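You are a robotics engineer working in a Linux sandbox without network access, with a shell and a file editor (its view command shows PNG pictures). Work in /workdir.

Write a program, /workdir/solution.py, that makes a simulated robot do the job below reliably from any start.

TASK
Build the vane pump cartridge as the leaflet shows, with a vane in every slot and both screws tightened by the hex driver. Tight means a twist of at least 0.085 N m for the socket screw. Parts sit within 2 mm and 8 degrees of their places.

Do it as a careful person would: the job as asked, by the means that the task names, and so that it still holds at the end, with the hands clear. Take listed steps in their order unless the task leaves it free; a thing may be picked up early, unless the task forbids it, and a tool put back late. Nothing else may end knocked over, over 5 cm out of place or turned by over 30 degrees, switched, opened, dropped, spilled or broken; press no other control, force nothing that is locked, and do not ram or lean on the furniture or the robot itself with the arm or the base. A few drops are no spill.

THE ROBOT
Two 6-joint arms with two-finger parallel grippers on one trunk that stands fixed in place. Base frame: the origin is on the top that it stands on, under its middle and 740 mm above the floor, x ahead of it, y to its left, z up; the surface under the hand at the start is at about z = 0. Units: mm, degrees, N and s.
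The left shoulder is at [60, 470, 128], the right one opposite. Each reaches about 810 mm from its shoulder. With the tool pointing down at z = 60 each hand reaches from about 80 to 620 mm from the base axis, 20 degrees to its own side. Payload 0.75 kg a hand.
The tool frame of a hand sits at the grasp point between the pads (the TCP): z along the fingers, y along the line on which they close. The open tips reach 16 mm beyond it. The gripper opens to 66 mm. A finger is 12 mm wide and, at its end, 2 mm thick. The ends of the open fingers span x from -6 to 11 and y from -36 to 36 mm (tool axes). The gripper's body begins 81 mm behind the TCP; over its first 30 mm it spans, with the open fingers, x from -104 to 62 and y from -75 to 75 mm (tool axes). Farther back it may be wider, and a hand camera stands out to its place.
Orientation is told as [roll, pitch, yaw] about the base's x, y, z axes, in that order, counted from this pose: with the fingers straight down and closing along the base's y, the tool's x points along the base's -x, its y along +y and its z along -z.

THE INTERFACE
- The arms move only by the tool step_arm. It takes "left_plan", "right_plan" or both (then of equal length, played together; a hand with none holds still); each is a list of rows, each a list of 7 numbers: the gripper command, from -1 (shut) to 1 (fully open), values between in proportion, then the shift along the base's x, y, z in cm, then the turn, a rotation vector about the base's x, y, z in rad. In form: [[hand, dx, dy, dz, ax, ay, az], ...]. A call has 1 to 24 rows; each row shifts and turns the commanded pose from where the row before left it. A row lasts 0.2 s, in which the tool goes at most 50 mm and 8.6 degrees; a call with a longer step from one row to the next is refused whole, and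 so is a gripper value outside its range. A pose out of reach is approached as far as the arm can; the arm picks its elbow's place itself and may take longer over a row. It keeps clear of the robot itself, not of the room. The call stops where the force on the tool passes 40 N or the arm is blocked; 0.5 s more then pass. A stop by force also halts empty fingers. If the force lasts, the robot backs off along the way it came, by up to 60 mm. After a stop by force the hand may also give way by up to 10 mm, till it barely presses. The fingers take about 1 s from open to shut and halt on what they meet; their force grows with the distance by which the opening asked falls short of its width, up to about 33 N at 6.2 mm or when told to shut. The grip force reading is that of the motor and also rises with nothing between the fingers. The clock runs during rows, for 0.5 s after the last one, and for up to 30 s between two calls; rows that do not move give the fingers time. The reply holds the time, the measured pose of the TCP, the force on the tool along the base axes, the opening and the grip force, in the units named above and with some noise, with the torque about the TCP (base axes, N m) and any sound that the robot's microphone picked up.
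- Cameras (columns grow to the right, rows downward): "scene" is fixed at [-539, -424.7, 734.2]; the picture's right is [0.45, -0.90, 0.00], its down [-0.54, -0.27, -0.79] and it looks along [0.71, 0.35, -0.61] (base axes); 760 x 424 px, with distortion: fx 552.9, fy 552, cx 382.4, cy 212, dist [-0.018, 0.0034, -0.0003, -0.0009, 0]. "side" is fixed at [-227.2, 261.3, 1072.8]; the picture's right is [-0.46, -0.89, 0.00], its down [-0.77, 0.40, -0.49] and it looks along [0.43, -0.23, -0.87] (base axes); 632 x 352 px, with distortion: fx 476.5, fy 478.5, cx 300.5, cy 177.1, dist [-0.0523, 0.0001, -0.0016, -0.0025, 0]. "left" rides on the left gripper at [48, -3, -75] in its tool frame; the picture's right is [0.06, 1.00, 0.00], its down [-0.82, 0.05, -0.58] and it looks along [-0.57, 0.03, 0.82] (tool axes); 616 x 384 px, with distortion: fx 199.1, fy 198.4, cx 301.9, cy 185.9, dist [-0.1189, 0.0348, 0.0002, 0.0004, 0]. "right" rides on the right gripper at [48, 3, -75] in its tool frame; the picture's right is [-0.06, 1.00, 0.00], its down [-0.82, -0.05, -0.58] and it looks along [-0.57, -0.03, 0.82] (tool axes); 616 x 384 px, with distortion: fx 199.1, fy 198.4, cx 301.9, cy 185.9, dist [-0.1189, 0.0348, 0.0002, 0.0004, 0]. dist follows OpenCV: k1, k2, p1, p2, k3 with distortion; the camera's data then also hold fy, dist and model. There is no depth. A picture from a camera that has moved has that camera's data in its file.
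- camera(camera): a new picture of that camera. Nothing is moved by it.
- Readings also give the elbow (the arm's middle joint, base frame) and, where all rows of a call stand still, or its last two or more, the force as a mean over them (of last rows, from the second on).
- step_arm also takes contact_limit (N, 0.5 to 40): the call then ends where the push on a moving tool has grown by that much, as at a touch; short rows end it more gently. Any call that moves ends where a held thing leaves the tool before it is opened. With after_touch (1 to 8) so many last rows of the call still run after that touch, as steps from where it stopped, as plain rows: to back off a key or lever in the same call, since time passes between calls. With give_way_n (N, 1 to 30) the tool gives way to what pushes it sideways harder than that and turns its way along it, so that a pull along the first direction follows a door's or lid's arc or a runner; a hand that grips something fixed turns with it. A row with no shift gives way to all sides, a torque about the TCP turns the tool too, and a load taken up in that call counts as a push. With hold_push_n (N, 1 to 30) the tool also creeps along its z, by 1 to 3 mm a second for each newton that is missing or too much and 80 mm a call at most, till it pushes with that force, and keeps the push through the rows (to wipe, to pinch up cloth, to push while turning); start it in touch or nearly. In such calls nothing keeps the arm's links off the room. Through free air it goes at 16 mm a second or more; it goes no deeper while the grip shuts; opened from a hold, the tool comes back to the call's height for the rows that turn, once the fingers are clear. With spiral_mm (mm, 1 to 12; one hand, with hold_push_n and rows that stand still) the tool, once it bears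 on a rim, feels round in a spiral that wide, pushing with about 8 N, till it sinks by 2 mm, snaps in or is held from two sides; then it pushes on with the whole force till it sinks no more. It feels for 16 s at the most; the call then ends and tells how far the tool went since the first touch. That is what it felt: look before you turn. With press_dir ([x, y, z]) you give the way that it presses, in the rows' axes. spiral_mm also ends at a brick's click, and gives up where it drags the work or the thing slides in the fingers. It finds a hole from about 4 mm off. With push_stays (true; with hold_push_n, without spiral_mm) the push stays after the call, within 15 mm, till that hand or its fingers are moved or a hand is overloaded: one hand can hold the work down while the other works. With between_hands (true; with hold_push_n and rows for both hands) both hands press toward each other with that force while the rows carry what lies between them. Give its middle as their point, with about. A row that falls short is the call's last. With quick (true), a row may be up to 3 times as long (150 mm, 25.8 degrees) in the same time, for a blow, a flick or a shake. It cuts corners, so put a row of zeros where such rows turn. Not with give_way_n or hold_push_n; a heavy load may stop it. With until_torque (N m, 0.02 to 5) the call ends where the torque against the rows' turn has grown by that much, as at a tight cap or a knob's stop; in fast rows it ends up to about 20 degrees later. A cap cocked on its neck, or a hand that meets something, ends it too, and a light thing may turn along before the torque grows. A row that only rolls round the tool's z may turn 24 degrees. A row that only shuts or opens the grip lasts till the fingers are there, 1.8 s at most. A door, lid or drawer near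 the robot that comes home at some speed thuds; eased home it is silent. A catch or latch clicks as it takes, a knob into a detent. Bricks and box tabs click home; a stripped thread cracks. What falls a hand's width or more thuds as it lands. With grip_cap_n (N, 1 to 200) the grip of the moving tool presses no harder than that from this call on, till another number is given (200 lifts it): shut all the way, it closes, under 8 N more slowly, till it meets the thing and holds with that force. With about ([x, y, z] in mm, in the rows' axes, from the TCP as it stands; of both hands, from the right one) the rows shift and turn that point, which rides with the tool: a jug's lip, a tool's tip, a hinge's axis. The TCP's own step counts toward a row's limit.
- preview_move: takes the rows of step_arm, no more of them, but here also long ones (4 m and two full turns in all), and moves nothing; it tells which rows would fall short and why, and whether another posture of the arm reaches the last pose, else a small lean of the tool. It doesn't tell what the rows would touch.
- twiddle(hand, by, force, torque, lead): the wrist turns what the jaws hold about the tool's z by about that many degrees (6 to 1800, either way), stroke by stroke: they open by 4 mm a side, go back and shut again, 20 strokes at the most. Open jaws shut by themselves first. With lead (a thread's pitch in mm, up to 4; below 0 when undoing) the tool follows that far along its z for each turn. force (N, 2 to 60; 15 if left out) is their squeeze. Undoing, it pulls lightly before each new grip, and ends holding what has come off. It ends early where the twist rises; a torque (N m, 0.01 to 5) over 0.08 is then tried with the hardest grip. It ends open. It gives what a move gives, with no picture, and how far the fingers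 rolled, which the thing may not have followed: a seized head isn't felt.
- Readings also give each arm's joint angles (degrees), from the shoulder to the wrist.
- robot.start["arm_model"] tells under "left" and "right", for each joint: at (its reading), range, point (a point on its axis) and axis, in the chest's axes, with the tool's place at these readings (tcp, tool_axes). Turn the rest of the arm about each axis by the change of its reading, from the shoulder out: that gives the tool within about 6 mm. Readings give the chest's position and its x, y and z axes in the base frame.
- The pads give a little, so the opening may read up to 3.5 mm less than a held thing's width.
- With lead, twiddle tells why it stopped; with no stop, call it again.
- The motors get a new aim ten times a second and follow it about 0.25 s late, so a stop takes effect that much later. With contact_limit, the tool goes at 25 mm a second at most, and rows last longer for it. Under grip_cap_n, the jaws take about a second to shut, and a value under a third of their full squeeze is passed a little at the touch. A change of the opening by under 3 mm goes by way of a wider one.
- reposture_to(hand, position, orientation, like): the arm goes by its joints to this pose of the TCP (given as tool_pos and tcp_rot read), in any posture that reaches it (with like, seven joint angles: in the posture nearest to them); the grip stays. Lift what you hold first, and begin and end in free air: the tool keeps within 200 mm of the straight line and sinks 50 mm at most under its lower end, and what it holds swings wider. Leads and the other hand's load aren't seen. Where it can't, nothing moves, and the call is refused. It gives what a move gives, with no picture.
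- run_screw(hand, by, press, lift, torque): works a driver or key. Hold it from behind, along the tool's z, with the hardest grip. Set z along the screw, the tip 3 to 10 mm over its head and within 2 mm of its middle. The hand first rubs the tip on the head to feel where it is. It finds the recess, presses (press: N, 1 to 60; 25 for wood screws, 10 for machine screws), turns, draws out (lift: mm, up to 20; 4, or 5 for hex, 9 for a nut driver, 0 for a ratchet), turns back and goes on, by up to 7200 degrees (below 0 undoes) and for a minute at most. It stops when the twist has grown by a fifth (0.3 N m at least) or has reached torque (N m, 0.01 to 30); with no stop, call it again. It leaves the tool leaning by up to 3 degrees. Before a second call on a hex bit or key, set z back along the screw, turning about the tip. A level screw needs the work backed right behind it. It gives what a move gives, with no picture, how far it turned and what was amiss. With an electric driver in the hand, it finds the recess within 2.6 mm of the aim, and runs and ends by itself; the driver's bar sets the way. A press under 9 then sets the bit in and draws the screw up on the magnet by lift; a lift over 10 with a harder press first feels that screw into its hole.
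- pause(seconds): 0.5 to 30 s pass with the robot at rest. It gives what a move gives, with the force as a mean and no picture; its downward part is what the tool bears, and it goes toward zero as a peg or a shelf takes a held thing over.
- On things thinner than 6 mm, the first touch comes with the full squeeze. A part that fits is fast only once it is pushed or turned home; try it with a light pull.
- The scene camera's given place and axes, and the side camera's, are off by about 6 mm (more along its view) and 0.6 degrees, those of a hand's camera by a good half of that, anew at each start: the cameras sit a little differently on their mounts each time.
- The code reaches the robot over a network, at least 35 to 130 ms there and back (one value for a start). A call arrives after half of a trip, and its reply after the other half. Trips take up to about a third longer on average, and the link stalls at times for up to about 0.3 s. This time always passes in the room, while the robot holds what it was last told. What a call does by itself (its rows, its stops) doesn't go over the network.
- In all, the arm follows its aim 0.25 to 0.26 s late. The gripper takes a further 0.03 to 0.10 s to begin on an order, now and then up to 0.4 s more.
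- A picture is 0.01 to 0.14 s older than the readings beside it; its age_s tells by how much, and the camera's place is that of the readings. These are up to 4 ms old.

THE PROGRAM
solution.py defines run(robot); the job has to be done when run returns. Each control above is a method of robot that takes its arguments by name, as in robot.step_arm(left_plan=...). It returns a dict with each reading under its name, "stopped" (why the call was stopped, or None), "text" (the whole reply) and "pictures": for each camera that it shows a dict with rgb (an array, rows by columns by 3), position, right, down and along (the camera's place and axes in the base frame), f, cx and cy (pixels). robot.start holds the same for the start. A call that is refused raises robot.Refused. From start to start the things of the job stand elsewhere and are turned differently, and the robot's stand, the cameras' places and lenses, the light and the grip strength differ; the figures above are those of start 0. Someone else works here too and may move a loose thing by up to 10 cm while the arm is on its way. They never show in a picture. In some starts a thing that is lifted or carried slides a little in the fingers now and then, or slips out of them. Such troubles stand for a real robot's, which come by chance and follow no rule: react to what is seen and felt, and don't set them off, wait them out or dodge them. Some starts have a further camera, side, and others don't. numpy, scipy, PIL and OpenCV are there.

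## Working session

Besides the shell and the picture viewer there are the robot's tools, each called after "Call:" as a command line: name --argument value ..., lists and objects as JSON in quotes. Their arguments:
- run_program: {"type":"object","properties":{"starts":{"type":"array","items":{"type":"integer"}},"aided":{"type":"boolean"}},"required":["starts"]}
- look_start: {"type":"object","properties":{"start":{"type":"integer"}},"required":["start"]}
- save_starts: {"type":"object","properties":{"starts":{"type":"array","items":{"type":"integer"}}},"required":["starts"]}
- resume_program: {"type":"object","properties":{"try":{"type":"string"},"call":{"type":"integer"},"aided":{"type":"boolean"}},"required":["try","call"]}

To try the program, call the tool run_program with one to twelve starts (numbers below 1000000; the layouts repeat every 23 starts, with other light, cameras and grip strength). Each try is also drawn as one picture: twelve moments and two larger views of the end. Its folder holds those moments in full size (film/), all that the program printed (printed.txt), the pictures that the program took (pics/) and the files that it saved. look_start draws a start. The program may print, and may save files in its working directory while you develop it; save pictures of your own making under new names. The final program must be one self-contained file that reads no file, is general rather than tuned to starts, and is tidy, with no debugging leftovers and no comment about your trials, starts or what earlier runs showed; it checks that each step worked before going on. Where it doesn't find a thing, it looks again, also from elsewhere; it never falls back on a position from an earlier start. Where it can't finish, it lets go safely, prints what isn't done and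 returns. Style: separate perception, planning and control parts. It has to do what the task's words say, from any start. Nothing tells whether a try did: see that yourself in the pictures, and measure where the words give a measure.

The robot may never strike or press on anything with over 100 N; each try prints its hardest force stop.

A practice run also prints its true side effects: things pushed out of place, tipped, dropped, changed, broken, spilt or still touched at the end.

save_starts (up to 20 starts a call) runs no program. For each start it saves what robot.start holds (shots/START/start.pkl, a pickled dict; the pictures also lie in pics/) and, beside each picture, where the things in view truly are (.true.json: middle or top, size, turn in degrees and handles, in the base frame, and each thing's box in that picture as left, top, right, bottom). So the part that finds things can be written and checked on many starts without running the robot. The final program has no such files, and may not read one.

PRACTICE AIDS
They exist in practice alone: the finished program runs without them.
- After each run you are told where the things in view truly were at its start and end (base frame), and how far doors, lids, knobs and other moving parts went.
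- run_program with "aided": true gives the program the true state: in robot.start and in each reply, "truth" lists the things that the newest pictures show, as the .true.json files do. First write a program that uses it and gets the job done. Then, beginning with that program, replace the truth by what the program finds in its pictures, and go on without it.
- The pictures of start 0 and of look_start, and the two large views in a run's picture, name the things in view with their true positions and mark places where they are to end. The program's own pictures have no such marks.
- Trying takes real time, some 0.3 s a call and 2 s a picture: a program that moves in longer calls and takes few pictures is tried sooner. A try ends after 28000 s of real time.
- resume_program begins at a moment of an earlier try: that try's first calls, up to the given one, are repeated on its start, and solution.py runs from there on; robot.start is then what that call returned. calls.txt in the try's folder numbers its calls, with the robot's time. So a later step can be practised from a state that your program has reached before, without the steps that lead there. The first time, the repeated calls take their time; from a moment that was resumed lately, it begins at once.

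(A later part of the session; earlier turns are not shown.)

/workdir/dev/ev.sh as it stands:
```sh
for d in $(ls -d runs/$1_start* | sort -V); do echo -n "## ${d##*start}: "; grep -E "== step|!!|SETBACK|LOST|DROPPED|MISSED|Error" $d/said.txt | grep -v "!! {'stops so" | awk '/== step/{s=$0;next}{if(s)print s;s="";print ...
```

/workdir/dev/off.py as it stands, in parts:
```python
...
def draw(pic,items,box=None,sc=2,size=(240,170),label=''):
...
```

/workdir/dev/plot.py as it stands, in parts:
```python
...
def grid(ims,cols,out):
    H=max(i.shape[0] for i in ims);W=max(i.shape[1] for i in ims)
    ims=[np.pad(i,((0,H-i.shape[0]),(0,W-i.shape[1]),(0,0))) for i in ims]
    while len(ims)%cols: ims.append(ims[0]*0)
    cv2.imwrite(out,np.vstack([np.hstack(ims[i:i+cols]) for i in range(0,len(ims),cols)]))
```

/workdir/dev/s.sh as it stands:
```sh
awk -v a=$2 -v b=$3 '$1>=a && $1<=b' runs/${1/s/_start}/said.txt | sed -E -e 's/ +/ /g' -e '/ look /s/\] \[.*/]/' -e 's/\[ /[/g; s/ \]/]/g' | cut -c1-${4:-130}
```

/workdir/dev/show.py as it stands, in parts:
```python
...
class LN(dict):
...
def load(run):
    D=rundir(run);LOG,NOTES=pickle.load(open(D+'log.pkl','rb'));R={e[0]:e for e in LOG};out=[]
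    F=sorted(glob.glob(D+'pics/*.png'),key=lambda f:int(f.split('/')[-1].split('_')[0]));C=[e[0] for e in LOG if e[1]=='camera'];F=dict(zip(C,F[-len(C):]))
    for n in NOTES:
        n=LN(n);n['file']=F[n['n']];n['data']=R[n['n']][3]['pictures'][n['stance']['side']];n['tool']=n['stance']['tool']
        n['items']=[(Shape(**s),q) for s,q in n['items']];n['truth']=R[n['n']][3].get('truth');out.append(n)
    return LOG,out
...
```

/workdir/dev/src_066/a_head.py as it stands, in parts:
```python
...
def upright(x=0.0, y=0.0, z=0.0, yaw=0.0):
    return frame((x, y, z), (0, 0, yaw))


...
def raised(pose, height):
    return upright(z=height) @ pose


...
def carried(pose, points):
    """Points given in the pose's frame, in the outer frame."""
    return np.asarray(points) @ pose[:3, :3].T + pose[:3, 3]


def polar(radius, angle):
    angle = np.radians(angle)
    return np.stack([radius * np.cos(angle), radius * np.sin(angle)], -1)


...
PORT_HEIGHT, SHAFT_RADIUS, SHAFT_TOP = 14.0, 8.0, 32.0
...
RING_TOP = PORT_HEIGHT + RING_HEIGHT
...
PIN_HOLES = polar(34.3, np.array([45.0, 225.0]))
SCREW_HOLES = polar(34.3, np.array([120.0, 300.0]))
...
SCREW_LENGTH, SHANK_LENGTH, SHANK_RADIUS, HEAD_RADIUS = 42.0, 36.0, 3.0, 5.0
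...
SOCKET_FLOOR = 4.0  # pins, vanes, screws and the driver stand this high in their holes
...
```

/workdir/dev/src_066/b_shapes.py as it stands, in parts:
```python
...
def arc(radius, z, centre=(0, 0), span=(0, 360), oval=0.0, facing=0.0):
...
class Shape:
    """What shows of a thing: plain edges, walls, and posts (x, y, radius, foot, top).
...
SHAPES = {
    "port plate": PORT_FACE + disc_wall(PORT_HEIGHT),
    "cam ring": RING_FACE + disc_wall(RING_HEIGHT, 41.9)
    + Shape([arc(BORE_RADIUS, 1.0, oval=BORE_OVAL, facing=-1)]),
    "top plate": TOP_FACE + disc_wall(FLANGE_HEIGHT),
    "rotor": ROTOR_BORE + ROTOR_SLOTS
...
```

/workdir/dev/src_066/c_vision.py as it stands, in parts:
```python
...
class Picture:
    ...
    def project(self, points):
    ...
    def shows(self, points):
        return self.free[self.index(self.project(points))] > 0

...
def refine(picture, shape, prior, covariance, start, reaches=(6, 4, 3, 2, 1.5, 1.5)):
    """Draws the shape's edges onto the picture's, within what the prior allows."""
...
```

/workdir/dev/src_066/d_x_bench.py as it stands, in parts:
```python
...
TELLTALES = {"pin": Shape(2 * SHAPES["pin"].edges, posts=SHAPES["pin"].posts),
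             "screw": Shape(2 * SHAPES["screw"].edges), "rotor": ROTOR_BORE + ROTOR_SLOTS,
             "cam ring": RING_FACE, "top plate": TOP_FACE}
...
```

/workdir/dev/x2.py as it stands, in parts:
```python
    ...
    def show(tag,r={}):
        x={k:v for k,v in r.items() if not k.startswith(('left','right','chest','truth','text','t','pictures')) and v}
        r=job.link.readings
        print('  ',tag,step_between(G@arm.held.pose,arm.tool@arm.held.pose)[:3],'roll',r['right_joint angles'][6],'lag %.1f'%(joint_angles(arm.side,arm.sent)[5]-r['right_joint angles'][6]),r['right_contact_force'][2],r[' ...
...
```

Call:
run_program --starts '[131,124,106,125,133,134,135,136,137,138,139,140]' --aided true

```text
start 131: the program ran to its end; ended at 1880 s after 1172 calls; force stops 0; side effects: none; picture: runs/066_start131/film.png
truly, at the start (base frame, mm): port plate middle [128.0, 36.0, 16.0], turned -112.0 degrees; cam ring middle [3.0, 134.0, 10.0], turned 113.0 degrees; slotted rotor middle [-89.0, 301.0, 10.0], turned -72.0 degrees; top plate middle [8.0, 315.0, 12.0], turned 177.0 degrees; vane middle [6.0, -99.0, 14.0], turned -3.0 degrees; vane middle [5.0, -133.0, 14.0], turned -3.0 degrees; vane middle [3.0, -167.0, 14.0], turned -3.0 degrees; vane middle [1.0, -201.0, 14.0], turned -3.0 degrees; vane middle [0.0, -235.0, 14.0], turned -3.0 degrees; vane middle [48.0, -101.0, 14.0], turned -3.0 degrees; vane middle [47.0, -135.0, 14.0], turned -3.0 degrees; vane middle [45.0, -169.0, 14.0], turned -3.0 degrees; vane middle [43.0, -203.0, 14.0], turned -3.0 degrees; vane middle [42.0, -237.0, 14.0], turned -3.0 degrees; locating pin middle [135.0, -103.0, 24.0], turned -57.0 degrees; locating pin middle [156.0, -134.0, 24.0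], turned -57.0 degrees
truly, at the end (base frame, mm): port plate middle [153.0, 20.0, 16.0], turned -132.0 degrees; cam ring middle [154.0, 20.0, 24.0], turned 48.0 degrees; slotted rotor middle [153.0, 20.0, 24.0], turned -96.0 degrees; top plate middle [154.0, 20.0, 46.0], turned -131.0 degrees; locating pin middle [151.0, 54.0, 24.0], turned -51.0 degrees; locating pin middle [156.0, -14.0, 24.0], turned 48.0 degrees; socket screw middle [120.0, 27.0, 29.0], turned -71.0 degrees; socket screw middle [187.0, 13.0, 29.0], turned -55.0 degrees; hex driver middle [227.0, -248.0, 71.0], turned -56.0 degrees; lid middle [500.0, -400.0, 153.0], turned -85.0 degrees; penetrating oil can middle [500.0, -400.0, 81.0], turned -85.0 degrees; leaflet middle [430.0, 185.0, 133.0], turned -106.0 degrees; screw block middle [181.0, -176.0, 17.0], turned -57.0 degrees; vane block middle [27.0, -193.0, 5.0], turned -95.0 degrees
done 1172 1879.7
real 2636 cpu 118

start 124: the program ran to its end; ended at 848 s after 545 calls; force stops 0; side effects: none; picture: runs/066_start124/film.png
truly, at the start (base frame, mm): port plate middle [188.0, 38.0, 16.0], turned -110.0 degrees; cam ring middle [67.0, 154.0, 10.0], turned 100.0 degrees; slotted rotor middle [53.0, 299.0, 10.0], turned 133.0 degrees; top plate middle [251.0, 213.0, 12.0], turned -175.0 degrees; vane middle [64.0, -78.0, 14.0], turned 3.0 degrees; vane middle [66.0, -112.0, 14.0], turned 3.0 degrees; vane middle [67.0, -146.0, 14.0], turned 3.0 degrees; vane middle [69.0, -180.0, 14.0], turned 3.0 degrees; vane middle [71.0, -214.0, 14.0], turned 3.0 degrees; vane middle [106.0, -76.0, 14.0], turned 3.0 degrees; vane middle [108.0, -110.0, 14.0], turned 3.0 degrees; vane middle [109.0, -144.0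, 14.0], turned 3.0 degrees; vane middle [111.0, -178.0, 14.0], turned 3.0 degrees; vane middle [113.0, -212.0, 14.0], turned 3.0 degrees; locating pin middle [229.0, -73.0, 24.0], turned -79.0 degrees; locating pin middle [237.0, -111.0, 24.0], turned -79.0 degrees
truly, at the end (base frame, mm): port plate middle [193.0, 14.0, 16.0], turned -133.0 degrees; cam ring middle [193.0, 14.0, 24.0], turned 47.0 degrees; slotted rotor middle [193.0, 14.0, 24.0], turned 119.0 degrees; top plate middle [194.0, 14.0, 46.0], turned -133.0 degrees; vane middle [206.0, 28.0, 24.0], turned 47.0 degrees; vane middle [195.0, 32.0, 24.0], turned 83.0 degrees; vane middle [184.0, 30.0, 24.0], turned -60.0 degrees; vane middle [176.0, 22.0, 24.0], turned 156.0 degrees; vane middle [175.0, 10.0, 24.0], turned 12.0 degrees; vane middle [191.0, -4.0, 24.0], turned -96.0 degrees; vane middle [211.0, 18.0, 24.0], turned 11.0 degrees; vane middle [180.0, 1.0, 24.0], turned 48.0 degrees; locating pin middle [192.0, 48.0, 24.0], turned -56.0 degrees; locating pin middle [194.0, -20.0, 24.0], turned 131.0 degrees; socket screw middle [160.0, 22.0, 34.0], turned 7.0 degrees; socket screw middle [226.0, 6.0, 34.0], turned -19.0 degrees
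FAILED 19 fit screw 2 of 2 545 Trouble('a screw is not in its seat')
real 1016 cpu 92

start 106: the program ran to its end; ended at 1364 s after 932 calls; force stops 1, the hardest at 40 N; side effects: none; picture: runs/066_start106/film.png
truly, at the start (base frame, mm): port plate middle [161.0, 99.0, 16.0], turned 1.0 degrees; cam ring middle [104.0, 216.0, 10.0], turned 9.0 degrees; slotted rotor middle [-19.0, 158.0, 10.0], turned 110.0 degrees; top plate middle [287.0, 322.0, 12.0], turned -118.0 degrees; vane middle [69.0, -196.0, 14.0], turned -27.0 degrees; vane middle [54.0, -227.0, 14.0], turned -27.0 degrees; vane middle [39.0, -257.0, 14.0], turned -27.0 degrees; vane middle [23.0, -288.0, 14.0], turned -27.0 degrees; vane middle [122.0, -185.0, 14.0], turned -27.0 degrees; vane middle [107.0, -215.0, 14.0], turned -27.0 degrees; vane middle [76.0, -276.0, 14.0], turned -27.0 degrees; vane middle [61.0, -306.0, 14.0], turned -27.0 degrees; locating pin middle [207.0, 0.0, 24.0], turned -64.0 degrees; locating pin middle [223.0, -34.0, 24.0], turned -64.0 degrees; socket screw middle [240.0, -68.0, 25.0], turned -64.0 degrees; socket screw middle [257.0, -102.0, 25.0], turned -64.0 degrees
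truly, at the end (base frame, mm): port plate middle [133.0, -56.0, 16.0], turned 50.0 degrees; cam ring middle [133.0, -57.0, 24.0], turned 50.0 degrees; slotted rotor middle [133.0, -57.0, 24.0], turned -169.0 degrees; top plate middle [132.0, -56.0, 46.0], turned -130.0 degrees; locating pin middle [130.0, -23.0, 24.0], turned -39.0 degrees; locating pin middle [136.0, -90.0, 24.0], turned 111.0 degrees; socket screw middle [99.0, -51.0, 29.0], turned -55.0 degrees; socket screw middle [166.0, -62.0, 29.0], turned -27.0 degrees; lid middle [550.0, -450.0, 153.0], turned -85.0 degrees; hex driver middle [279.0, -155.0, 71.0], turned -64.0 degrees; penetrating oil can middle [550.0, -450.0, 81.0], turned -85.0 degrees; vane block middle [67.0, -210.0, 5.0], turned -117.0 degrees; screw block middle [243.0, -77.0, 17.0], turned -64.0 degrees
done 932 1363.7
real 2097 cpu 116

start 125: the program ran to its end; ended at 1719 s after 1117 calls; force stops 0; side effects: none; picture: runs/066_start125/film.png
truly, at the start (base frame, mm): port plate middle [115.0, 34.0, 16.0], turned 6.0 degrees; cam ring middle [108.0, 177.0, 10.0], turned -120.0 degrees; slotted rotor middle [54.0, 319.0, 10.0], turned -17.0 degrees; top plate middle [248.0, 144.0, 12.0], turned 164.0 degrees; vane middle [52.0, -127.0, 14.0], turned 24.0 degrees; vane middle [66.0, -158.0, 14.0], turned 24.0 degrees; vane middle [80.0, -189.0, 14.0], turned 24.0 degrees; vane middle [93.0, -220.0, 14.0], turned 24.0 degrees; vane middle [107.0, -251.0, 14.0], turned 24.0 degrees; vane middle [90.0, -110.0, 14.0], turned 24.0 degrees; vane middle [104.0, -141.0, 14.0], turned 24.0 degrees; vane middle [118.0, -172.0, 14.0], turned 24.0 degrees; vane middle [132.0, -203.0, 14.0], turned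 24.0 degrees; vane middle [146.0, -234.0, 14.0], turned 24.0 degrees; locating pin middle [226.0, -68.0, 24.0], turned -86.0 degrees; locating pin middle [229.0, -105.0, 24.0], turned -86.0 degrees
truly, at the end (base frame, mm): port plate middle [139.0, 25.0, 16.0], turned 50.0 degrees; cam ring middle [140.0, 26.0, 24.0], turned -131.0 degrees; slotted rotor middle [140.0, 25.0, 24.0], turned -21.0 degrees; top plate middle [140.0, 26.0, 46.0], turned -131.0 degrees; locating pin middle [137.0, 59.0, 24.0], turned -56.0 degrees; locating pin middle [142.0, -8.0, 24.0], turned 134.0 degrees; socket screw middle [106.0, 31.0, 29.0], turned -103.0 degrees; socket screw middle [173.0, 19.0, 29.0], turned -27.0 degrees; hex driver middle [237.0, -239.0, 71.0], turned -86.0 degrees; lid middle [550.0, -500.0, 153.0], turned -85.0 degrees; penetrating oil can middle [550.0, -500.0, 81.0], turned -85.0 degrees; screw block middle [231.0, -155.0, 17.0], turned -86.0 degrees; vane block middle [98.0, -190.0, 5.0], turned -67.0 degrees
done 1117 1719.0
real 2413 cpu 113

start 133: the program ran to its end; ended at 1792 s after 1207 calls; force stops 0; side effects: none; picture: runs/066_start133/film.png
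truly, at the start (base frame, mm): port plate middle [174.0, -6.0, 16.0], turned 18.0 degrees; cam ring middle [180.0, -177.0, 10.0], turned 118.0 degrees; slotted rotor middle [222.0, -354.0, 10.0], turned -95.0 degrees; top plate middle [-44.0, -315.0, 12.0], turned 141.0 degrees; vane middle [241.0, 130.0, 14.0], turned 161.0 degrees; vane middle [252.0, 162.0, 14.0], turned 161.0 degrees; vane middle [264.0, 194.0, 14.0], turned 161.0 degrees; vane middle [275.0, 226.0, 14.0], turned 161.0 degrees; vane middle [286.0, 259.0, 14.0], turned 161.0 degrees; vane middle [202.0, 144.0, 14.0], turned 161.0 degrees; vane middle [213.0, 176.0, 14.0], turned 161.0 degrees; vane middle [224.0, 208.0, 14.0], turned 161.0 degrees; vane middle [235.0, 240.0, 14.0], turned 161.0 degrees; vane middle [246.0, 272.0, 14.0], turned 161.0 degrees; locating pin middle [29.0, 94.0, 24.0], turned 94.0 degrees; locating pin middle [27.0, 132.0, 24.0], turned 94.0 degrees
truly, at the end (base frame, mm): port plate middle [171.0, -6.0, 16.0], turned 75.0 degrees; cam ring middle [172.0, -6.0, 24.0], turned 75.0 degrees; slotted rotor middle [171.0, -6.0, 24.0], turned -106.0 degrees; top plate middle [172.0, -6.0, 46.0], turned 76.0 degrees; locating pin middle [189.0, -35.0, 24.0], turned 18.0 degrees; socket screw middle [204.0, 3.0, 29.0], turned 136.0 degrees; hex driver middle [19.0, 266.0, 71.0], turned 94.0 degrees; vane block middle [239.0, 206.0, 5.0], turned 71.0 degrees; screw block middle [23.0, 179.0, 17.0], turned 93.0 degrees
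done 1207 1792.1
real 2458 cpu 107

start 134: the program ran to its end; ended at 1484 s after 996 calls; force stops 0; side effects: none; picture: runs/066_start134/film.png
truly, at the start (base frame, mm): port plate middle [216.0, 78.0, 16.0], turned -50.0 degrees; cam ring middle [28.0, 160.0, 10.0], turned -62.0 degrees; slotted rotor middle [76.0, 312.0, 10.0], turned 35.0 degrees; top plate middle [239.0, 241.0, 12.0], turned -7.0 degrees; vane middle [29.0, -160.0, 14.0], turned 28.0 degrees; vane middle [45.0, -190.0, 14.0], turned 28.0 degrees; vane middle [61.0, -220.0, 14.0], turned 28.0 degrees; vane middle [77.0, -250.0, 14.0], turned 28.0 degrees; vane middle [93.0, -280.0, 14.0], turned 28.0 degrees; vane middle [67.0, -141.0, 14.0], turned 28.0 degrees; vane middle [83.0, -171.0, 14.0], turned 28.0 degrees; vane middle [99.0, -201.0, 14.0], turned 28.0 degrees; vane middle [115.0, -231.0, 14.0], turned 28.0 degrees; vane middle [130.0, -261.0, 14.0], turned 28.0 degrees; locating pin middle [221.0, -63.0, 24.0], turned -70.0 degrees; locating pin middle [234.0, -99.0, 24.0], turned -70.0 degrees
truly, at the end (base frame, mm): port plate middle [171.0, 14.0, 16.0], turned -134.0 degrees; cam ring middle [171.0, 14.0, 24.0], turned -134.0 degrees; slotted rotor middle [171.0, 13.0, 24.0], turned 47.0 degrees; top plate middle [172.0, 14.0, 46.0], turned 46.0 degrees; locating pin middle [171.0, 48.0, 24.0], turned -48.0 degrees; locating pin middle [172.0, -20.0, 24.0], turned 106.0 degrees; socket screw middle [138.0, 22.0, 29.0], turned -17.0 degrees; socket screw middle [204.0, 5.0, 29.0], turned -33.0 degrees; hex driver middle [277.0, -224.0, 71.0], turned -71.0 degrees; lid middle [550.0, -450.0, 153.0], turned -85.0 degrees; penetrating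 oil can middle [550.0, -450.0, 81.0], turned -85.0 degrees; vane block middle [81.0, -220.0, 5.0], turned -62.0 degrees; screw block middle [249.0, -144.0, 17.0], turned -70.0 degrees
done 996 1484.4
real 2239 cpu 116

start 135: the program ran to its end; ended at 1591 s after 1057 calls; force stops 0; side effects: none; picture: runs/066_start135/film.png
truly, at the start (base frame, mm): port plate middle [129.0, 44.0, 16.0], turned 119.0 degrees; cam ring middle [138.0, 247.0, 10.0], turned 177.0 degrees; slotted rotor middle [125.0, 343.0, 10.0], turned 119.0 degrees; top plate middle [249.0, 8.0, 12.0], turned 8.0 degrees; vane middle [10.0, -166.0, 14.0], turned -8.0 degrees; vane middle [5.0, -200.0, 14.0], turned -8.0 degrees; vane middle [1.0, -234.0, 14.0], turned -8.0 degrees; vane middle [-4.0, -267.0, 14.0], turned -8.0 degrees; vane middle [-8.0, -301.0, 14.0], turned -8.0 degrees; vane middle [51.0, -172.0, 14.0], turned -8.0 degrees; vane middle [47.0, -205.0, 14.0], turned -8.0 degrees; vane middle [42.0, -239.0, 14.0], turned -8.0 degrees; vane middle [38.0, -273.0, 14.0], turned -8.0 degrees; vane middle [33.0, -307.0, 14.0], turned -8.0 degrees; locating pin middle [200.0, -98.0, 24.0], turned -105.0 degrees; locating pin middle [191.0, -135.0, 24.0], turned -105.0 degrees
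truly, at the end (base frame, mm): port plate middle [148.0, 21.0, 16.0], turned 51.0 degrees; cam ring middle [147.0, 21.0, 24.0], turned -129.0 degrees; slotted rotor middle [148.0, 21.0, 24.0], turned 122.0 degrees; top plate middle [148.0, 20.0, 46.0], turned 51.0 degrees; locating pin middle [144.0, 54.0, 24.0], turned -88.0 degrees; locating pin middle [151.0, -13.0, 24.0], turned 111.0 degrees; socket screw middle [114.0, 26.0, 29.0], turned -130.0 degrees; socket screw middle [181.0, 15.0, 29.0], turned -54.0 degrees; hex driver middle [157.0, -264.0, 71.0], turned -105.0 degrees; lid middle [550.0, -550.0, 153.0], turned -85.0 degrees; screw block middle [178.0, -182.0, 17.0], turned -105.0 degrees; penetrating oil can middle [550.0, -550.0, 81.0], turned -85.0 degrees; vane block middle [27.0, -210.0, 5.0], turned -95.0 degrees; leaflet middle [450.0, -79.0, 133.0], turned -93.0 degrees
done 1057 1591.1
real 2250 cpu 118

start 136: the program ran to its end; ended at 1790 s after 1164 calls; force stops 0; side effects: none; picture: runs/066_start136/film.png
truly, at the start (base frame, mm): port plate middle [130.0, -80.0, 16.0], turned -82.0 degrees; cam ring middle [118.0, 64.0, 10.0], turned -78.0 degrees; slotted rotor middle [69.0, 167.0, 10.0], turned -122.0 degrees; top plate middle [288.0, 297.0, 12.0], turned -21.0 degrees; vane middle [14.0, -239.0, 14.0], turned 25.0 degrees; locating pin middle [220.0, -194.0, 24.0], turned -67.0 degrees; locating pin middle [235.0, -229.0, 24.0], turned -67.0 degrees; socket screw middle [249.0, -264.0, 25.0], turned -67.0 degrees; lid middle [550.0, -500.0, 153.0], turned -85.0 degrees; hex driver middle [286.0, -351.0, 71.0], turned -67.0 degrees; penetrating oil can middle [550.0, -500.0, 81.0], turned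 -85.0 degrees; screw block middle [253.0, -273.0, 17.0], turned -67.0 degrees; oil can middle [550.0, 820.0, 93.0], turned -95.0 degrees; leaflet middle [454.0, -50.0, 133.0], turned -83.0 degrees; torch middle [770.0, 460.0, 22.0], turned 115.0 degrees
truly, at the end (base frame, mm): port plate middle [144.0, -54.0, 16.0], turned -134.0 degrees; cam ring middle [145.0, -55.0, 24.0], turned 45.0 degrees; slotted rotor middle [145.0, -55.0, 24.0], turned -60.0 degrees; top plate middle [145.0, -55.0, 46.0], turned -135.0 degrees; locating pin middle [145.0, -88.0, 24.0], turned 126.0 degrees; locating pin middle [144.0, -20.0, 24.0], turned -96.0 degrees; socket screw middle [177.0, -63.0, 29.0], turned -178.0 degrees; socket screw middle [111.0, -46.0, 29.0], turned 94.0 degrees; hex driver middle [285.0, -353.0, 71.0], turned -66.0 degrees; screw block middle [252.0, -274.0, 17.0], turned -68.0 degrees; vane block middle [52.0, -255.0, 5.0], turned -68.0 degrees; lid middle [550.0, -500.0, 153.0], turned -85.0 degrees; leaflet middle [454.0, -50.0, 133.0], turned -83.0 degrees; penetrating oil can middle [550.0, -500.0, 81.0], turned -85.0 degrees
done 1164 1789.5
real 2452 cpu 115

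start 137: the program ran to its end; ended at 1498 s after 991 calls; force stops 0; side effects: none; picture: runs/066_start137/film.png
truly, at the start (base frame, mm): port plate middle [147.0, -79.0, 16.0], turned -6.0 degrees; cam ring middle [215.0, -390.0, 10.0], turned -68.0 degrees; slotted rotor middle [-33.0, -112.0, 10.0], turned 91.0 degrees; top plate middle [176.0, -210.0, 12.0], turned -100.0 degrees; vane middle [219.0, 87.0, 14.0], turned 147.0 degrees; vane middle [237.0, 115.0, 14.0], turned 147.0 degrees; vane middle [256.0, 143.0, 14.0], turned 147.0 degrees; vane middle [275.0, 172.0, 14.0], turned 147.0 degrees; vane middle [293.0, 200.0, 14.0], turned 147.0 degrees; vane middle [184.0, 110.0, 14.0], turned 147.0 degrees; vane middle [202.0, 138.0, 14.0], turned 147.0 degrees; vane middle [221.0, 166.0, 14.0], turned 147.0 degrees; vane middle [240.0, 195.0, 14.0], turned 147.0 degrees; vane middle [258.0, 223.0, 14.0], turned 147.0 degrees; locating pin middle [12.0, 113.0, 24.0], turned 68.0 degrees; locating pin middle [27.0, 148.0, 24.0], turned 68.0 degrees
truly, at the end (base frame, mm): port plate middle [150.0, -13.0, 16.0], turned 73.0 degrees; cam ring middle [150.0, -13.0, 24.0], turned -107.0 degrees; slotted rotor middle [150.0, -13.0, 24.0], turned -31.0 degrees; top plate middle [150.0, -13.0, 46.0], turned -106.0 degrees; vane middle [146.0, -31.0, 24.0], turned 77.0 degrees; vane middle [166.0, -22.0, 24.0], turned 148.0 degrees; vane middle [132.0, -14.0, 24.0], turned -175.0 degrees; vane middle [135.0, -3.0, 24.0], turned 148.0 degrees; vane middle [154.0, 5.0, 24.0], turned -103.0 degrees; vane middle [136.0, -25.0, 24.0], turned -141.0 degrees; vane middle [157.0, -30.0, 24.0], turned 112.0 degrees; vane middle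 [168.0, -11.0, 24.0], turned -176.0 degrees; vane middle [164.0, -1.0, 24.0], turned -140.0 degrees; vane middle [143.0, 4.0, 24.0], turned -67.0 degrees; locating pin middle [134.0, 17.0, 24.0], turned 104.0 degrees; locating pin middle [167.0, -43.0, 24.0], turned 74.0 degrees
done 991 1498.5
real 2198 cpu 107

start 138: the program ran to its end; ended at 1631 s after 1029 calls; force stops 0; side effects: none; picture: runs/066_start138/film.png
truly, at the start (base frame, mm): port plate middle [130.0, 37.0, 16.0], turned -100.0 degrees; cam ring middle [246.0, -66.0, 10.0], turned -98.0 degrees; slotted rotor middle [79.0, 187.0, 10.0], turned -2.0 degrees; top plate middle [181.0, 172.0, 12.0], turned -164.0 degrees; vane middle [86.0, -96.0, 14.0], turned -35.0 degrees; vane middle [67.0, -124.0, 14.0], turned -35.0 degrees; vane middle [47.0, -151.0, 14.0], turned -35.0 degrees; vane middle [28.0, -179.0, 14.0], turned -35.0 degrees; vane middle [8.0, -207.0, 14.0], turned -35.0 degrees; vane middle [121.0, -120.0, 14.0], turned -35.0 degrees; vane middle [101.0, -148.0, 14.0], turned -35.0 degrees; vane middle [81.0, -176.0, 14.0], turned -35.0 degrees; vane middle [62.0, -203.0, 14.0], turned -35.0 degrees; vane middle [42.0, -231.0, 14.0], turned -35.0 degrees; locating pin middle [213.0, -179.0, 24.0], turned -87.0 degrees; locating pin middle [215.0, -217.0, 24.0], turned -87.0 degrees
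truly, at the end (base frame, mm): port plate middle [150.0, 24.0, 16.0], turned -130.0 degrees; cam ring middle [150.0, 23.0, 24.0], turned -129.0 degrees; slotted rotor middle [150.0, 24.0, 24.0], turned -21.0 degrees; top plate middle [150.0, 23.0, 46.0], turned -129.0 degrees; locating pin middle [147.0, 58.0, 24.0], turned -54.0 degrees; locating pin middle [154.0, -10.0, 24.0], turned 111.0 degrees; socket screw middle [117.0, 30.0, 29.0], turned -103.0 degrees; socket screw middle [184.0, 18.0, 29.0], turned -26.0 degrees; hex driver middle [219.0, -351.0, 71.0], turned -88.0 degrees; screw block middle [215.0, -266.0, 17.0], turned -87.0 degrees; vane block middle [62.0, -176.0, 5.0], turned -125.0 degrees; lid middle [550.0, -500.0, 153.0], turned -85.0 degrees; penetrating oil can middle [550.0, -500.0, 81.0], turned -85.0 degrees; leaflet middle [463.0, 1.0, 133.0], turned -98.0 degrees
done 1029 1630.7
real 2445 cpu 154

start 139: the program ran to its end; ended at 1448 s after 969 calls; force stops 0; side effects: none; picture: runs/066_start139/film.png
truly, at the start (base frame, mm): port plate middle [176.0, 24.0, 16.0], turned -167.0 degrees; cam ring middle [224.0, -116.0, 10.0], turned 35.0 degrees; slotted rotor middle [250.0, -302.0, 10.0], turned -20.0 degrees; top plate middle [-3.0, -184.0, 12.0], turned 131.0 degrees; vane middle [162.0, 167.0, 14.0], turned 150.0 degrees; vane middle [179.0, 197.0, 14.0], turned 150.0 degrees; vane middle [196.0, 226.0, 14.0], turned 150.0 degrees; vane middle [213.0, 256.0, 14.0], turned 150.0 degrees; vane middle [230.0, 285.0, 14.0], turned 150.0 degrees; vane middle [126.0, 188.0, 14.0], turned 150.0 degrees; vane middle [143.0, 218.0, 14.0], turned 150.0 degrees; vane middle [160.0, 247.0, 14.0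], turned 150.0 degrees; vane middle [177.0, 277.0, 14.0], turned 150.0 degrees; vane middle [194.0, 306.0, 14.0], turned 150.0 degrees; locating pin middle [28.0, 150.0, 24.0], turned 93.0 degrees; locating pin middle [26.0, 188.0, 24.0], turned 93.0 degrees
truly, at the end (base frame, mm): port plate middle [179.0, 25.0, 16.0], turned -168.0 degrees; cam ring middle [178.0, 25.0, 24.0], turned 12.0 degrees; slotted rotor middle [179.0, 25.0, 24.0], turned -24.0 degrees; top plate middle [178.0, 24.0, 46.0], turned -168.0 degrees; vane middle [177.0, 7.0, 24.0], turned 85.0 degrees; vane middle [188.0, 9.0, 24.0], turned 121.0 degrees; vane middle [197.0, 29.0, 24.0], turned -167.0 degrees; vane middle [181.0, 43.0, 24.0], turned -96.0 degrees; vane middle [162.0, 33.0, 24.0], turned 158.0 degrees; vane middle [160.0, 21.0, 24.0], turned 12.0 degrees; vane middle [165.0, 10.0, 24.0], turned -130.0 degrees; vane middle [197.0, 18.0, 24.0], turned 156.0 degrees; vane middle [192.0, 39.0, 24.0], turned -131.0 degrees; vane middle [169.0, 41.0, 24.0], turned 120.0 degrees; locating pin middle [160.0, -4.0, 24.0], turned 31.0 degrees; locating pin middle [197.0, 53.0, 24.0], turned -131.0 degrees
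done 969 1447.8
real 2111 cpu 106

start 140: the program ran to its end; ended at 1445 s after 944 calls; force stops 0; side effects: none; picture: runs/066_start140/film.png
truly, at the start (base frame, mm): port plate middle [257.0, 170.0, 16.0], turned 148.0 degrees; cam ring middle [252.0, 19.0, 10.0], turned -116.0 degrees; slotted rotor middle [25.0, 221.0, 10.0], turned -138.0 degrees; top plate middle [179.0, 336.0, 12.0], turned -100.0 degrees; vane middle [45.0, -189.0, 14.0], turned 9.0 degrees; vane middle [51.0, -223.0, 14.0], turned 9.0 degrees; vane middle [56.0, -257.0, 14.0], turned 9.0 degrees; vane middle [61.0, -290.0, 14.0], turned 9.0 degrees; vane middle [67.0, -324.0, 14.0], turned 9.0 degrees; vane middle [87.0, -183.0, 14.0], turned 9.0 degrees; vane middle [92.0, -216.0, 14.0], turned 9.0 degrees; vane middle [98.0, -250.0, 14.0], turned 9.0 degrees; vane middle [103.0, -284.0, 14.0], turned 9.0 degrees; vane middle [108.0, -317.0, 14.0], turned 9.0 degrees; locating pin middle [287.0, -132.0, 24.0], turned -119.0 degrees; locating pin middle [269.0, -166.0, 24.0], turned -119.0 degrees
truly, at the end (base frame, mm): port plate middle [154.0, -24.0, 16.0], turned -130.0 degrees; cam ring middle [154.0, -24.0, 24.0], turned -130.0 degrees; slotted rotor middle [154.0, -24.0, 24.0], turned -168.0 degrees; top plate middle [155.0, -24.0, 46.0], turned -130.0 degrees; locating pin middle [158.0, -58.0, 24.0], turned -30.0 degrees; locating pin middle [151.0, 10.0, 24.0], turned -109.0 degrees; socket screw middle [188.0, -30.0, 29.0], turned -164.0 degrees; socket screw middle [121.0, -19.0, 29.0], turned -99.0 degrees; hex driver middle [204.0, -285.0, 71.0], turned -177.0 degrees; screw block middle [245.0, -210.0, 17.0], turned -119.0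 degrees; vane block middle [76.0, -251.0, 5.0], turned -86.0 degrees; lid middle [550.0, -550.0, 153.0], turned -85.0 degrees; penetrating oil can middle [550.0, -550.0, 81.0], turned -85.0 degrees
done 944 1444.6
real 2115 cpu 118
```

```bash
cd /workdir && bash dev/ev.sh 066; bash dev/s.sh 066s124 495 545 120 | grep -E "look|DOUBT|step|lowered"; python3 dev/show.py 066s124 r=495,545 box=170,0,450,220 sc=1.6 cols=4 max=12
```

```text
## 106:  [17 top plate ] 435 Fl40
## 124: 
## 125:  [9 vane ] 309 MISSED vane False
## 131:  [21 tighten screw ] 889 SETBACK regrip
## 133:  [17 top plate ] 548 SETBACK the top plate has been moved
## 134:  [5 rotor ] 121 LOST rotor [21 tighten screw ] 721 SETBACK regrip
## 135:  [21 tighten screw ] 732 SETBACK regrip
## 136:  [15 vane ] 473 MISSED vane True
## 137: 
## 138:  [6 cam ring ] 147 LOST cam ring [17 top plate ] 440 left 440 DROPPED ('top plate' 453 DROPPED ('top plate' 454 left
## 139:  [21 tighten screw ] 803 SETBACK regrip
## 140: 
 495 look port plate 188 279 [0.16 0.61 0.29 0.09 -0.08 -0.18]
 495 == step 19 fit screw 2 of 2 t 778.3
 499 look screw block 157 171 [0.41 1.18 0.17 -0.26 -0.19 -0.19]
 501 look screw block 149 169 [0.01 -0.07 0.16 -0.19 -0.07 0.08]
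 508 look port plate 174 230 [1.57 -1.14 -0.5 -0.05 0.17 0.45]
 510 look port plate 151 218 [0.07 0.05 0.08 0.06 0.35 0.03]
 518 lowered 33.2 33.8 35.0 [-2.5, -4.3, 4.3]
 524 look port plate 208 279 [0.23 -0.27 0.36 0.09 -0.05 -0.18]
 524 DOUBT screw [1]
 526 look port plate 181 269 [-0.21 0.15 0.09 -0.02 -0.06 0.05]
 526 DOUBT screw [1]
 528 look port plate 203 254 [-0.36 0.23 0.17 0.1 -0.03 0.13]
 528 DOUBT screw [1]
 537 lowered 32 29.2 36.2 [0.7, 2.9, 16.6]
 541 look port plate 196 279 [0.27 -0.27 -0.09 -0.15 0.07 0.18]
 541 DOUBT screw [1]
 543 look port plate 218 262 [-0.14 0.23 -0.4 -0.09 0.03 0.03]
 543 DOUBT screw [1]
 545 look port plate 173 248 [-0.19 -0.15 0.2 -0.02 0.17 0.]
 545 DOUBT screw [1]
```

View /workdir/v/a.png

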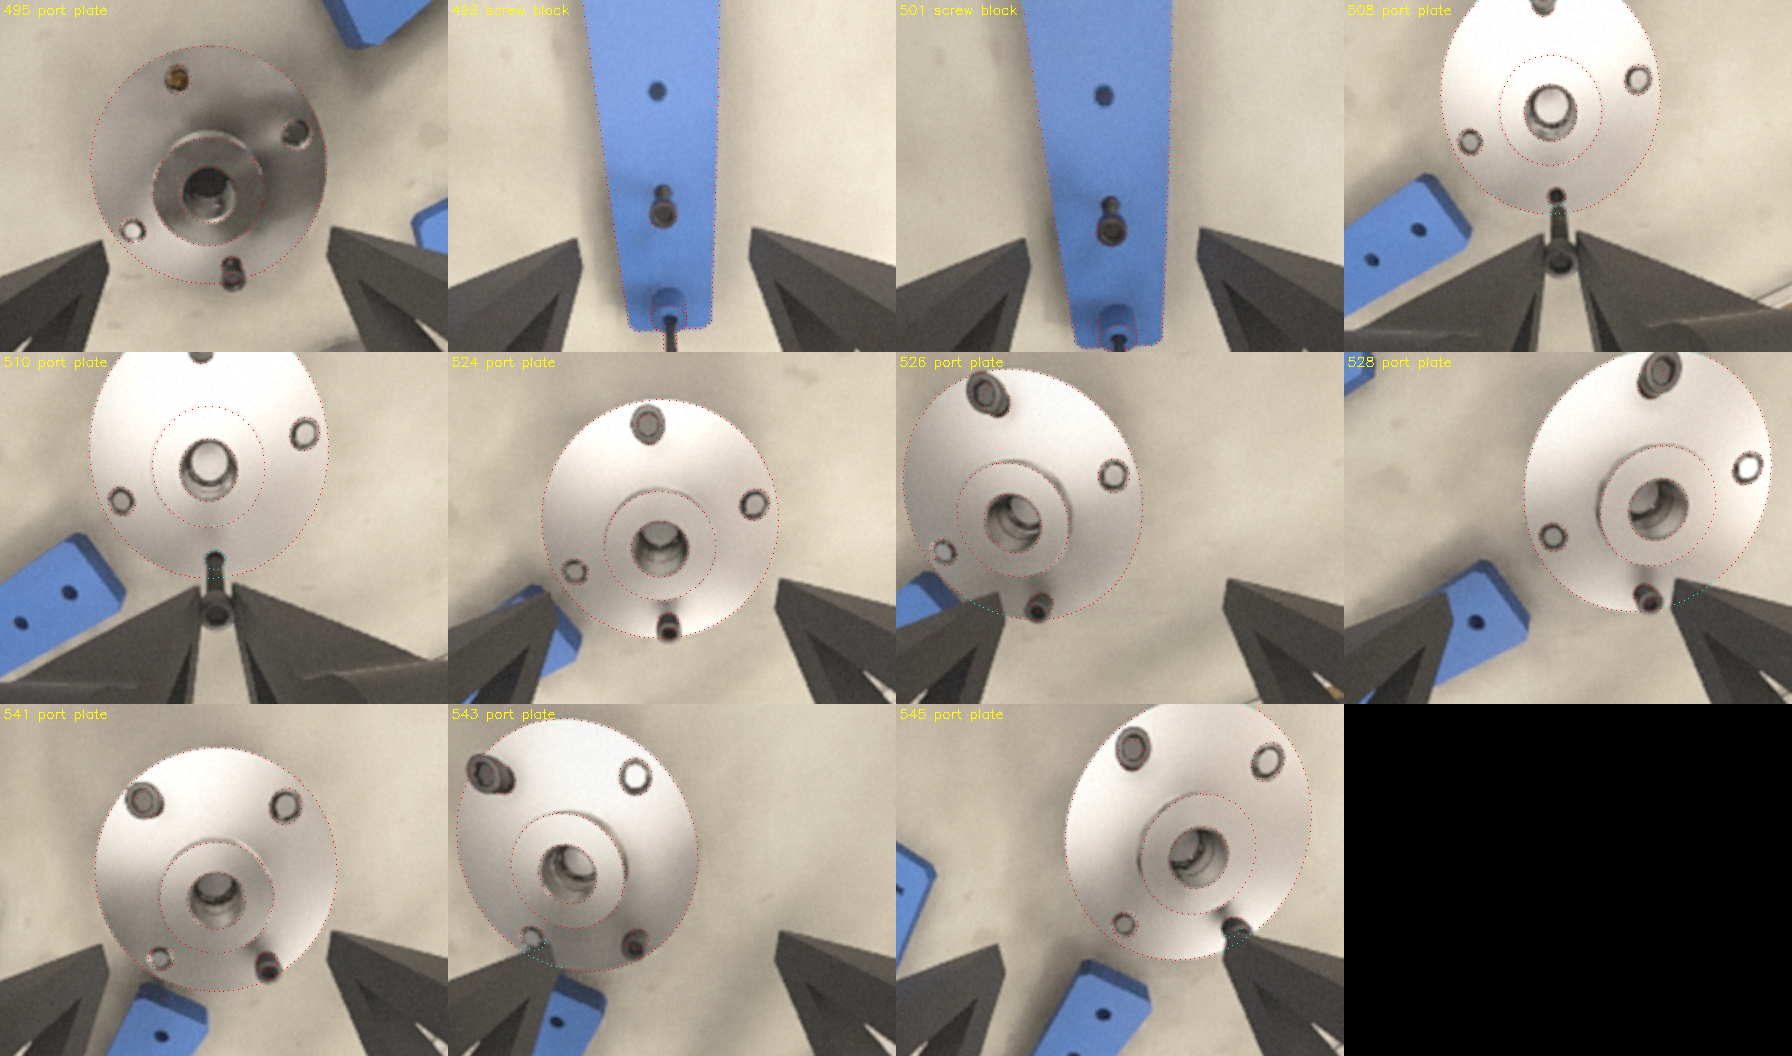

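```bash
cd /workdir && grep -c DOUBT runs/{042,043,044,045,064,066}_start*/said.txt | grep -v ":0" | sed 's/runs.//;s/.said.txt//' | tr '\n' ' '; echo; cat runs/{042,043,044,045,064,066}_start*/said.txt | grep DOUBT | awk '{print $3}' | sort | uniq -c; sed -n 1,58p src/b_shapes.py | grep -n -A14 "^def arc"; cat > dev/h9.py <<'E'
exec(open('/workdir/dev/show.py').read().split("if __name__")[0])
import re,os
VERB=0;out=[]
for D in sorted(sum((glob.glob(f'/workdir/runs/{r}_start*/') for r in ('042','043','044','045','064','066')),[])):
    run=D.split('/')[-2];st={int(b):int(a) for a,b in re.findall(r'(\d+) == step (\d+) ',open(D+'said.txt').read())}
    LOG,N=load(run)
    for step,kind,cnt in ((3,'pin',1),(4,'pin',2),(5,'rotor',1),(6,'cam ring',1),(17,'top plate',1),(18,'screw',1),(19,'screw',2)):
        if step not in st: continue
        ns=[n for n in N if st[step]<n['n']<=st.get(step+1,1e9)];k=len(ns)
        while k and not ns[k-1]['held'] and ns[k-1]['tag']=='port plate': k-=1
        for n in ns[k:]: out.append(dict(run=run,step=step,kind=kind,cnt=cnt,n={a:b for a,b in n.items() if a not in('items','truth')},plate=n['items'][0][1]))
pickle.dump(out,open('dev/insp.pkl','wb'));print(len(out))
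E
python3 dev/h9.py; cat > dev/h10.py <<'E'
exec(open('/workdir/dev/show.py').read().split("if __name__")[0])
O=pickle.load(open('dev/insp.pkl','rb'));cov=np.diag([0.8,0.8,1.0,0.5,0.5,0.5])**2
R={}
for o in O:
    p=LN(o['n'])['pic']
    def f(kind,pose): r=refine(p,TELLTALES[kind],pose,cov,pose,(4,3,2,1.5));return r.share,r.shown,o['run'],o['n']['n']
    if o['kind']=='pin':
        for k in (0,1): R.setdefault(('pin',k<o['cnt']),[]).append(f('pin',o['plate']@upright(*PIN_HOLES[k],SOCKET_FLOOR)))
    if o['step']>=17:
        for k in (0,1): R.setdefault(('screw',k<o['step']-17),[]).append(f('screw',o['plate']@upright(*SCREW_HOLES[k],PORT_HEIGHT)))
    if o['kind']=='cam ring': R.setdefault(('ring',True),[]).append(f('cam ring',o['plate']@upright(z=PORT_HEIGHT)))
    if o['kind']=='top plate': R.setdefault(('top',True),[]).append(f('top plate',o['plate']@upright(z=RING_TOP)))
for k,v in R.items(): print(k,len(v),np.percentile([x[0] for x in v],[0,2,5,10,25,50,75,90,95,100]),np.median([x[1] for x in v]))
print([(round(x[0],2),x[1],x[3]) for x in R['screw',True] if x[2]=='066_start124'])
E
python3 dev/h10.py
```

```text
042_start85:6 042_start88:1 042_start92:1 043_start97:1 044_start107:2 044_start109:1 044_start110:1 045_start116:1 064_start107:1 066_start124:6 066_start134:1 
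      2 cam
      6 pin
     14 screw
10:def arc(radius, z, centre=(0, 0), span=(0, 360), oval=0.0, facing=0.0):
11-    count = max(2, round(np.radians(span[1] - span[0]) * radius / EDGE_STEP))
12-    angles = span[0] + (span[1] - span[0]) * (np.arange(count) + 0.5) / count
13-    radii = radius + oval * np.cos(np.radians(2 * angles))
14-    zero = np.zeros(count)
15-    return np.c_[polar(radii, angles) + centre, zero + z,
16-                 polar(1, angles + 90), zero, polar(facing, angles), zero]
17-
18-
19-def segment(start, end, facing=(0, 0, 0), step=EDGE_STEP):
20-    start, along = np.array(start, float), np.subtract(end, start)
21-    count = max(1, round(norm(along) / step))
22-    shares = (np.arange(count)[:, None] + 0.5) / count
23-    return np.c_[start + shares * along, np.tile(np.r_[along / norm(along), facing], (count, 1))]
24-
594
('pin', True) 219 [0.16 0.28 0.46 0.54 0.62 0.71 0.8  0.8  0.81 0.86] 32.0
('pin', False) 77 [0.14 0.15 0.2  0.28 0.4  0.4  0.48 0.64 0.74 0.8 ] 20.0
('ring', True) 97 [0.37 0.41 0.45 0.5  0.56 0.64 0.78 0.83 0.85 0.86] 142.0
('screw', False) 247 [0.06 0.06 0.11 0.17 0.17 0.23 0.29 0.29 0.34 0.46] 30.0
('top', True) 88 [0.53 0.59 0.59 0.61 0.66 0.7  0.75 0.77 0.79 0.84] 147.0
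('screw', True) 239 [0.   0.29 0.4  0.57 0.63 0.74 0.8  0.86 0.86 0.86] 30.0
[(0.8, 30, 495), (0.86, 30, 524), (0.29, 30, 524), (0.69, 30, 526), (0.23, 30, 526), (0.67, 22, 528), (0.24, 28, 528), (0.63, 30, 541), (0.29, 30, 541), (0.8, 30, 543), (0.29, 30, 543), (0.74, 30, 545), (0.0, 0, 545)]
```

```bash
cd /workdir && cat > dev/h11.py <<'E'
exec(open('/workdir/dev/show.py').read().split("if __name__")[0])
O=pickle.load(open('dev/insp.pkl','rb'));cov=np.diag([0.8,0.8,1.0,0.5,0.5,0.5])**2;ims=[]
for o in O:
    if o['kind'] not in('pin','screw'): continue
    p=LN(o['n'])['pic'];kind=o['kind']
    for k in range(o['cnt']):
        pose=o['plate']@(upright(*PIN_HOLES[k],SOCKET_FLOOR) if kind=='pin' else upright(*SCREW_HOLES[k],PORT_HEIGHT))
        r=refine(p,TELLTALES[kind],pose,cov,pose,(4,3,2,1.5))
        if r.share<=.42 and r.shown>10:
            c=p.project(carried(pose,(0,0,38))).astype(int);x,y=max(0,c[0]-22),max(0,c[1]-22)
            ims.append(draw(p,[(TELLTALES[kind],pose),(TELLTALES[kind],r.pose)],(x,y,x+44,y+44),5,label=f"{o['run'][:3]}s{o['run'][9:]} {o['n']['n']} {r.hits}/{r.shown}"))
grid(ims,7)
E
python3 dev/h11.py; grep DOUBT runs/042_start85/said.txt
```

```text
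  81   DOUBT pin [0]
  83   DOUBT pin [0]
  85   DOUBT pin [0]
  98   DOUBT pin [0]
 100   DOUBT pin [0]
 102   DOUBT pin [0]
```

View /workdir/v/a.png

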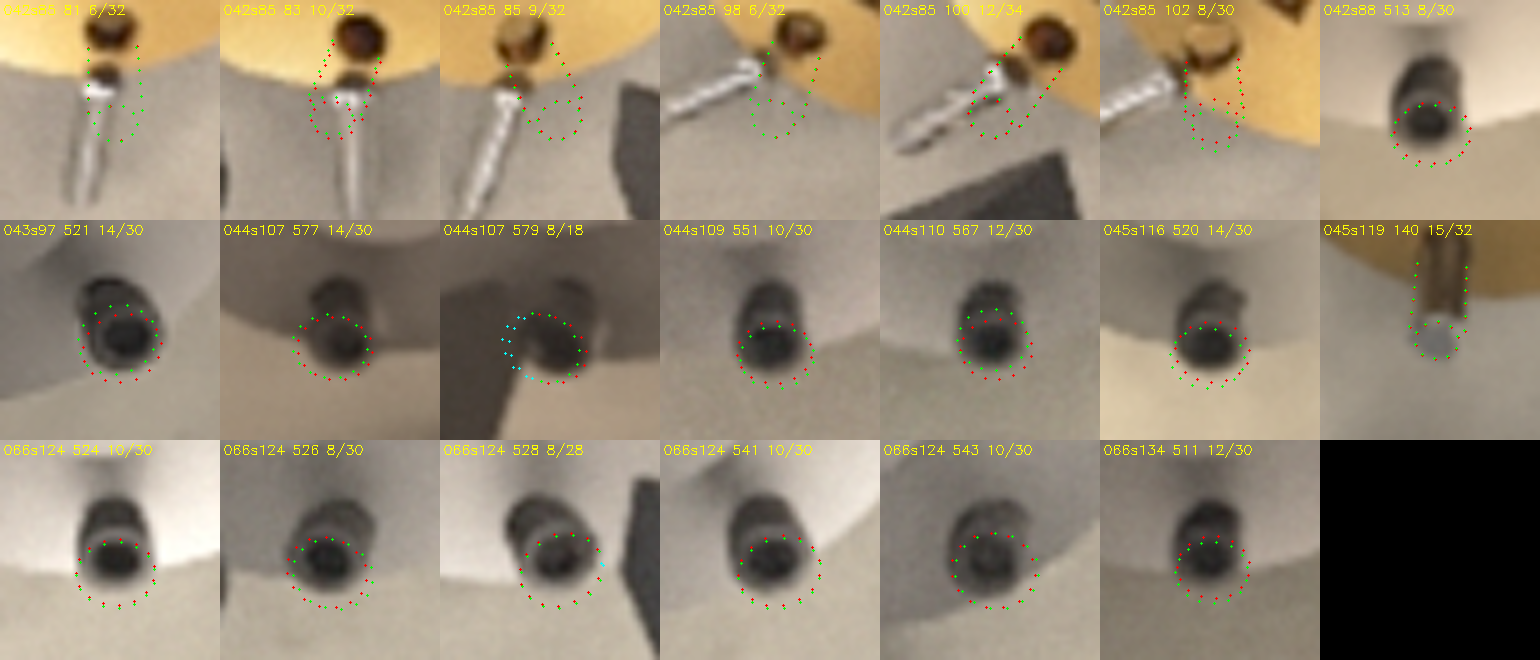

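```bash
cd /workdir && cat > dev/h12.py <<'E'
exec(open('/workdir/dev/show.py').read().split("if __name__")[0])
O=pickle.load(open('dev/insp.pkl','rb'));cov=np.diag([0.8,0.8,1.0,0.5,0.5,0.5])**2
R={}
SH={'rim':Shape(2*SHAPES['screw'].edges),'rim+sock':Shape([arc(4.8,SCREW_LENGTH)]+2*[arc(2.75,SCREW_LENGTH)])}
for o in O:
    if o['step']<17: continue
    p=LN(o['n'])['pic']
    for k in (0,1):
        pose=o['plate']@upright(*SCREW_HOLES[k],PORT_HEIGHT);there=k<o['step']-17
        if not p.shows(carried(pose,(0,0,SCREW_LENGTH))): continue
        for nm,sh in SH.items():
            for dz in (0,-1):
                q=raised(pose,dz);R.setdefault((nm,dz,'one',there),[]).append(refine(p,sh,q,cov,q,(4,3,2,1.5)).share)
                st=[q]+[upright(*polar(.9,a))@q for a in range(0,360,60)]
                R.setdefault((nm,dz,'multi',there),[]).append(max(refine(p,sh,s,cov,s,(2,1.5,1.5)).share for s in st))
for k in sorted(R): print(k,len(R[k]),np.percentile(R[k],[0,1,2,5,10,50] if k[-1] else [50,75,90,95,99,100]))
E
python3 dev/h12.py
```

```text
('rim', -1, 'multi', False) 247 [0.29 0.34 0.4  0.45 0.51 0.57]
('rim', -1, 'multi', True) 238 [0.46 0.51 0.51 0.57 0.63 0.74]
('rim', -1, 'one', False) 247 [0.23 0.29 0.34 0.34 0.43 0.51]
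('rim', -1, 'one', True) 238 [0.29 0.46 0.46 0.57 0.57 0.74]
('rim', 0, 'multi', False) 247 [0.29 0.34 0.4  0.4  0.46 0.51]
('rim', 0, 'multi', True) 238 [0.4  0.46 0.5  0.57 0.63 0.74]
('rim', 0, 'one', False) 247 [0.23 0.29 0.29 0.34 0.46 0.46]
('rim', 0, 'one', True) 238 [0.23 0.26 0.29 0.4  0.57 0.74]
('rim+sock', -1, 'multi', False) 247 [0.34 0.39 0.42 0.45 0.5  0.53]
('rim+sock', -1, 'multi', True) 238 [0.34 0.39 0.39 0.45 0.5  0.61]
('rim+sock', -1, 'one', False) 247 [0.26 0.32 0.39 0.42 0.46 0.47]
('rim+sock', -1, 'one', True) 238 [0.32 0.34 0.36 0.39 0.42 0.58]
('rim+sock', 0, 'multi', False) 247 [0.34 0.37 0.42 0.45 0.5  0.53]
('rim+sock', 0, 'multi', True) 238 [0.32 0.35 0.39 0.45 0.5  0.61]
('rim+sock', 0, 'one', False) 247 [0.26 0.32 0.37 0.42 0.46 0.53]
('rim+sock', 0, 'one', True) 238 [0.21 0.26 0.28 0.34 0.37 0.55]
```

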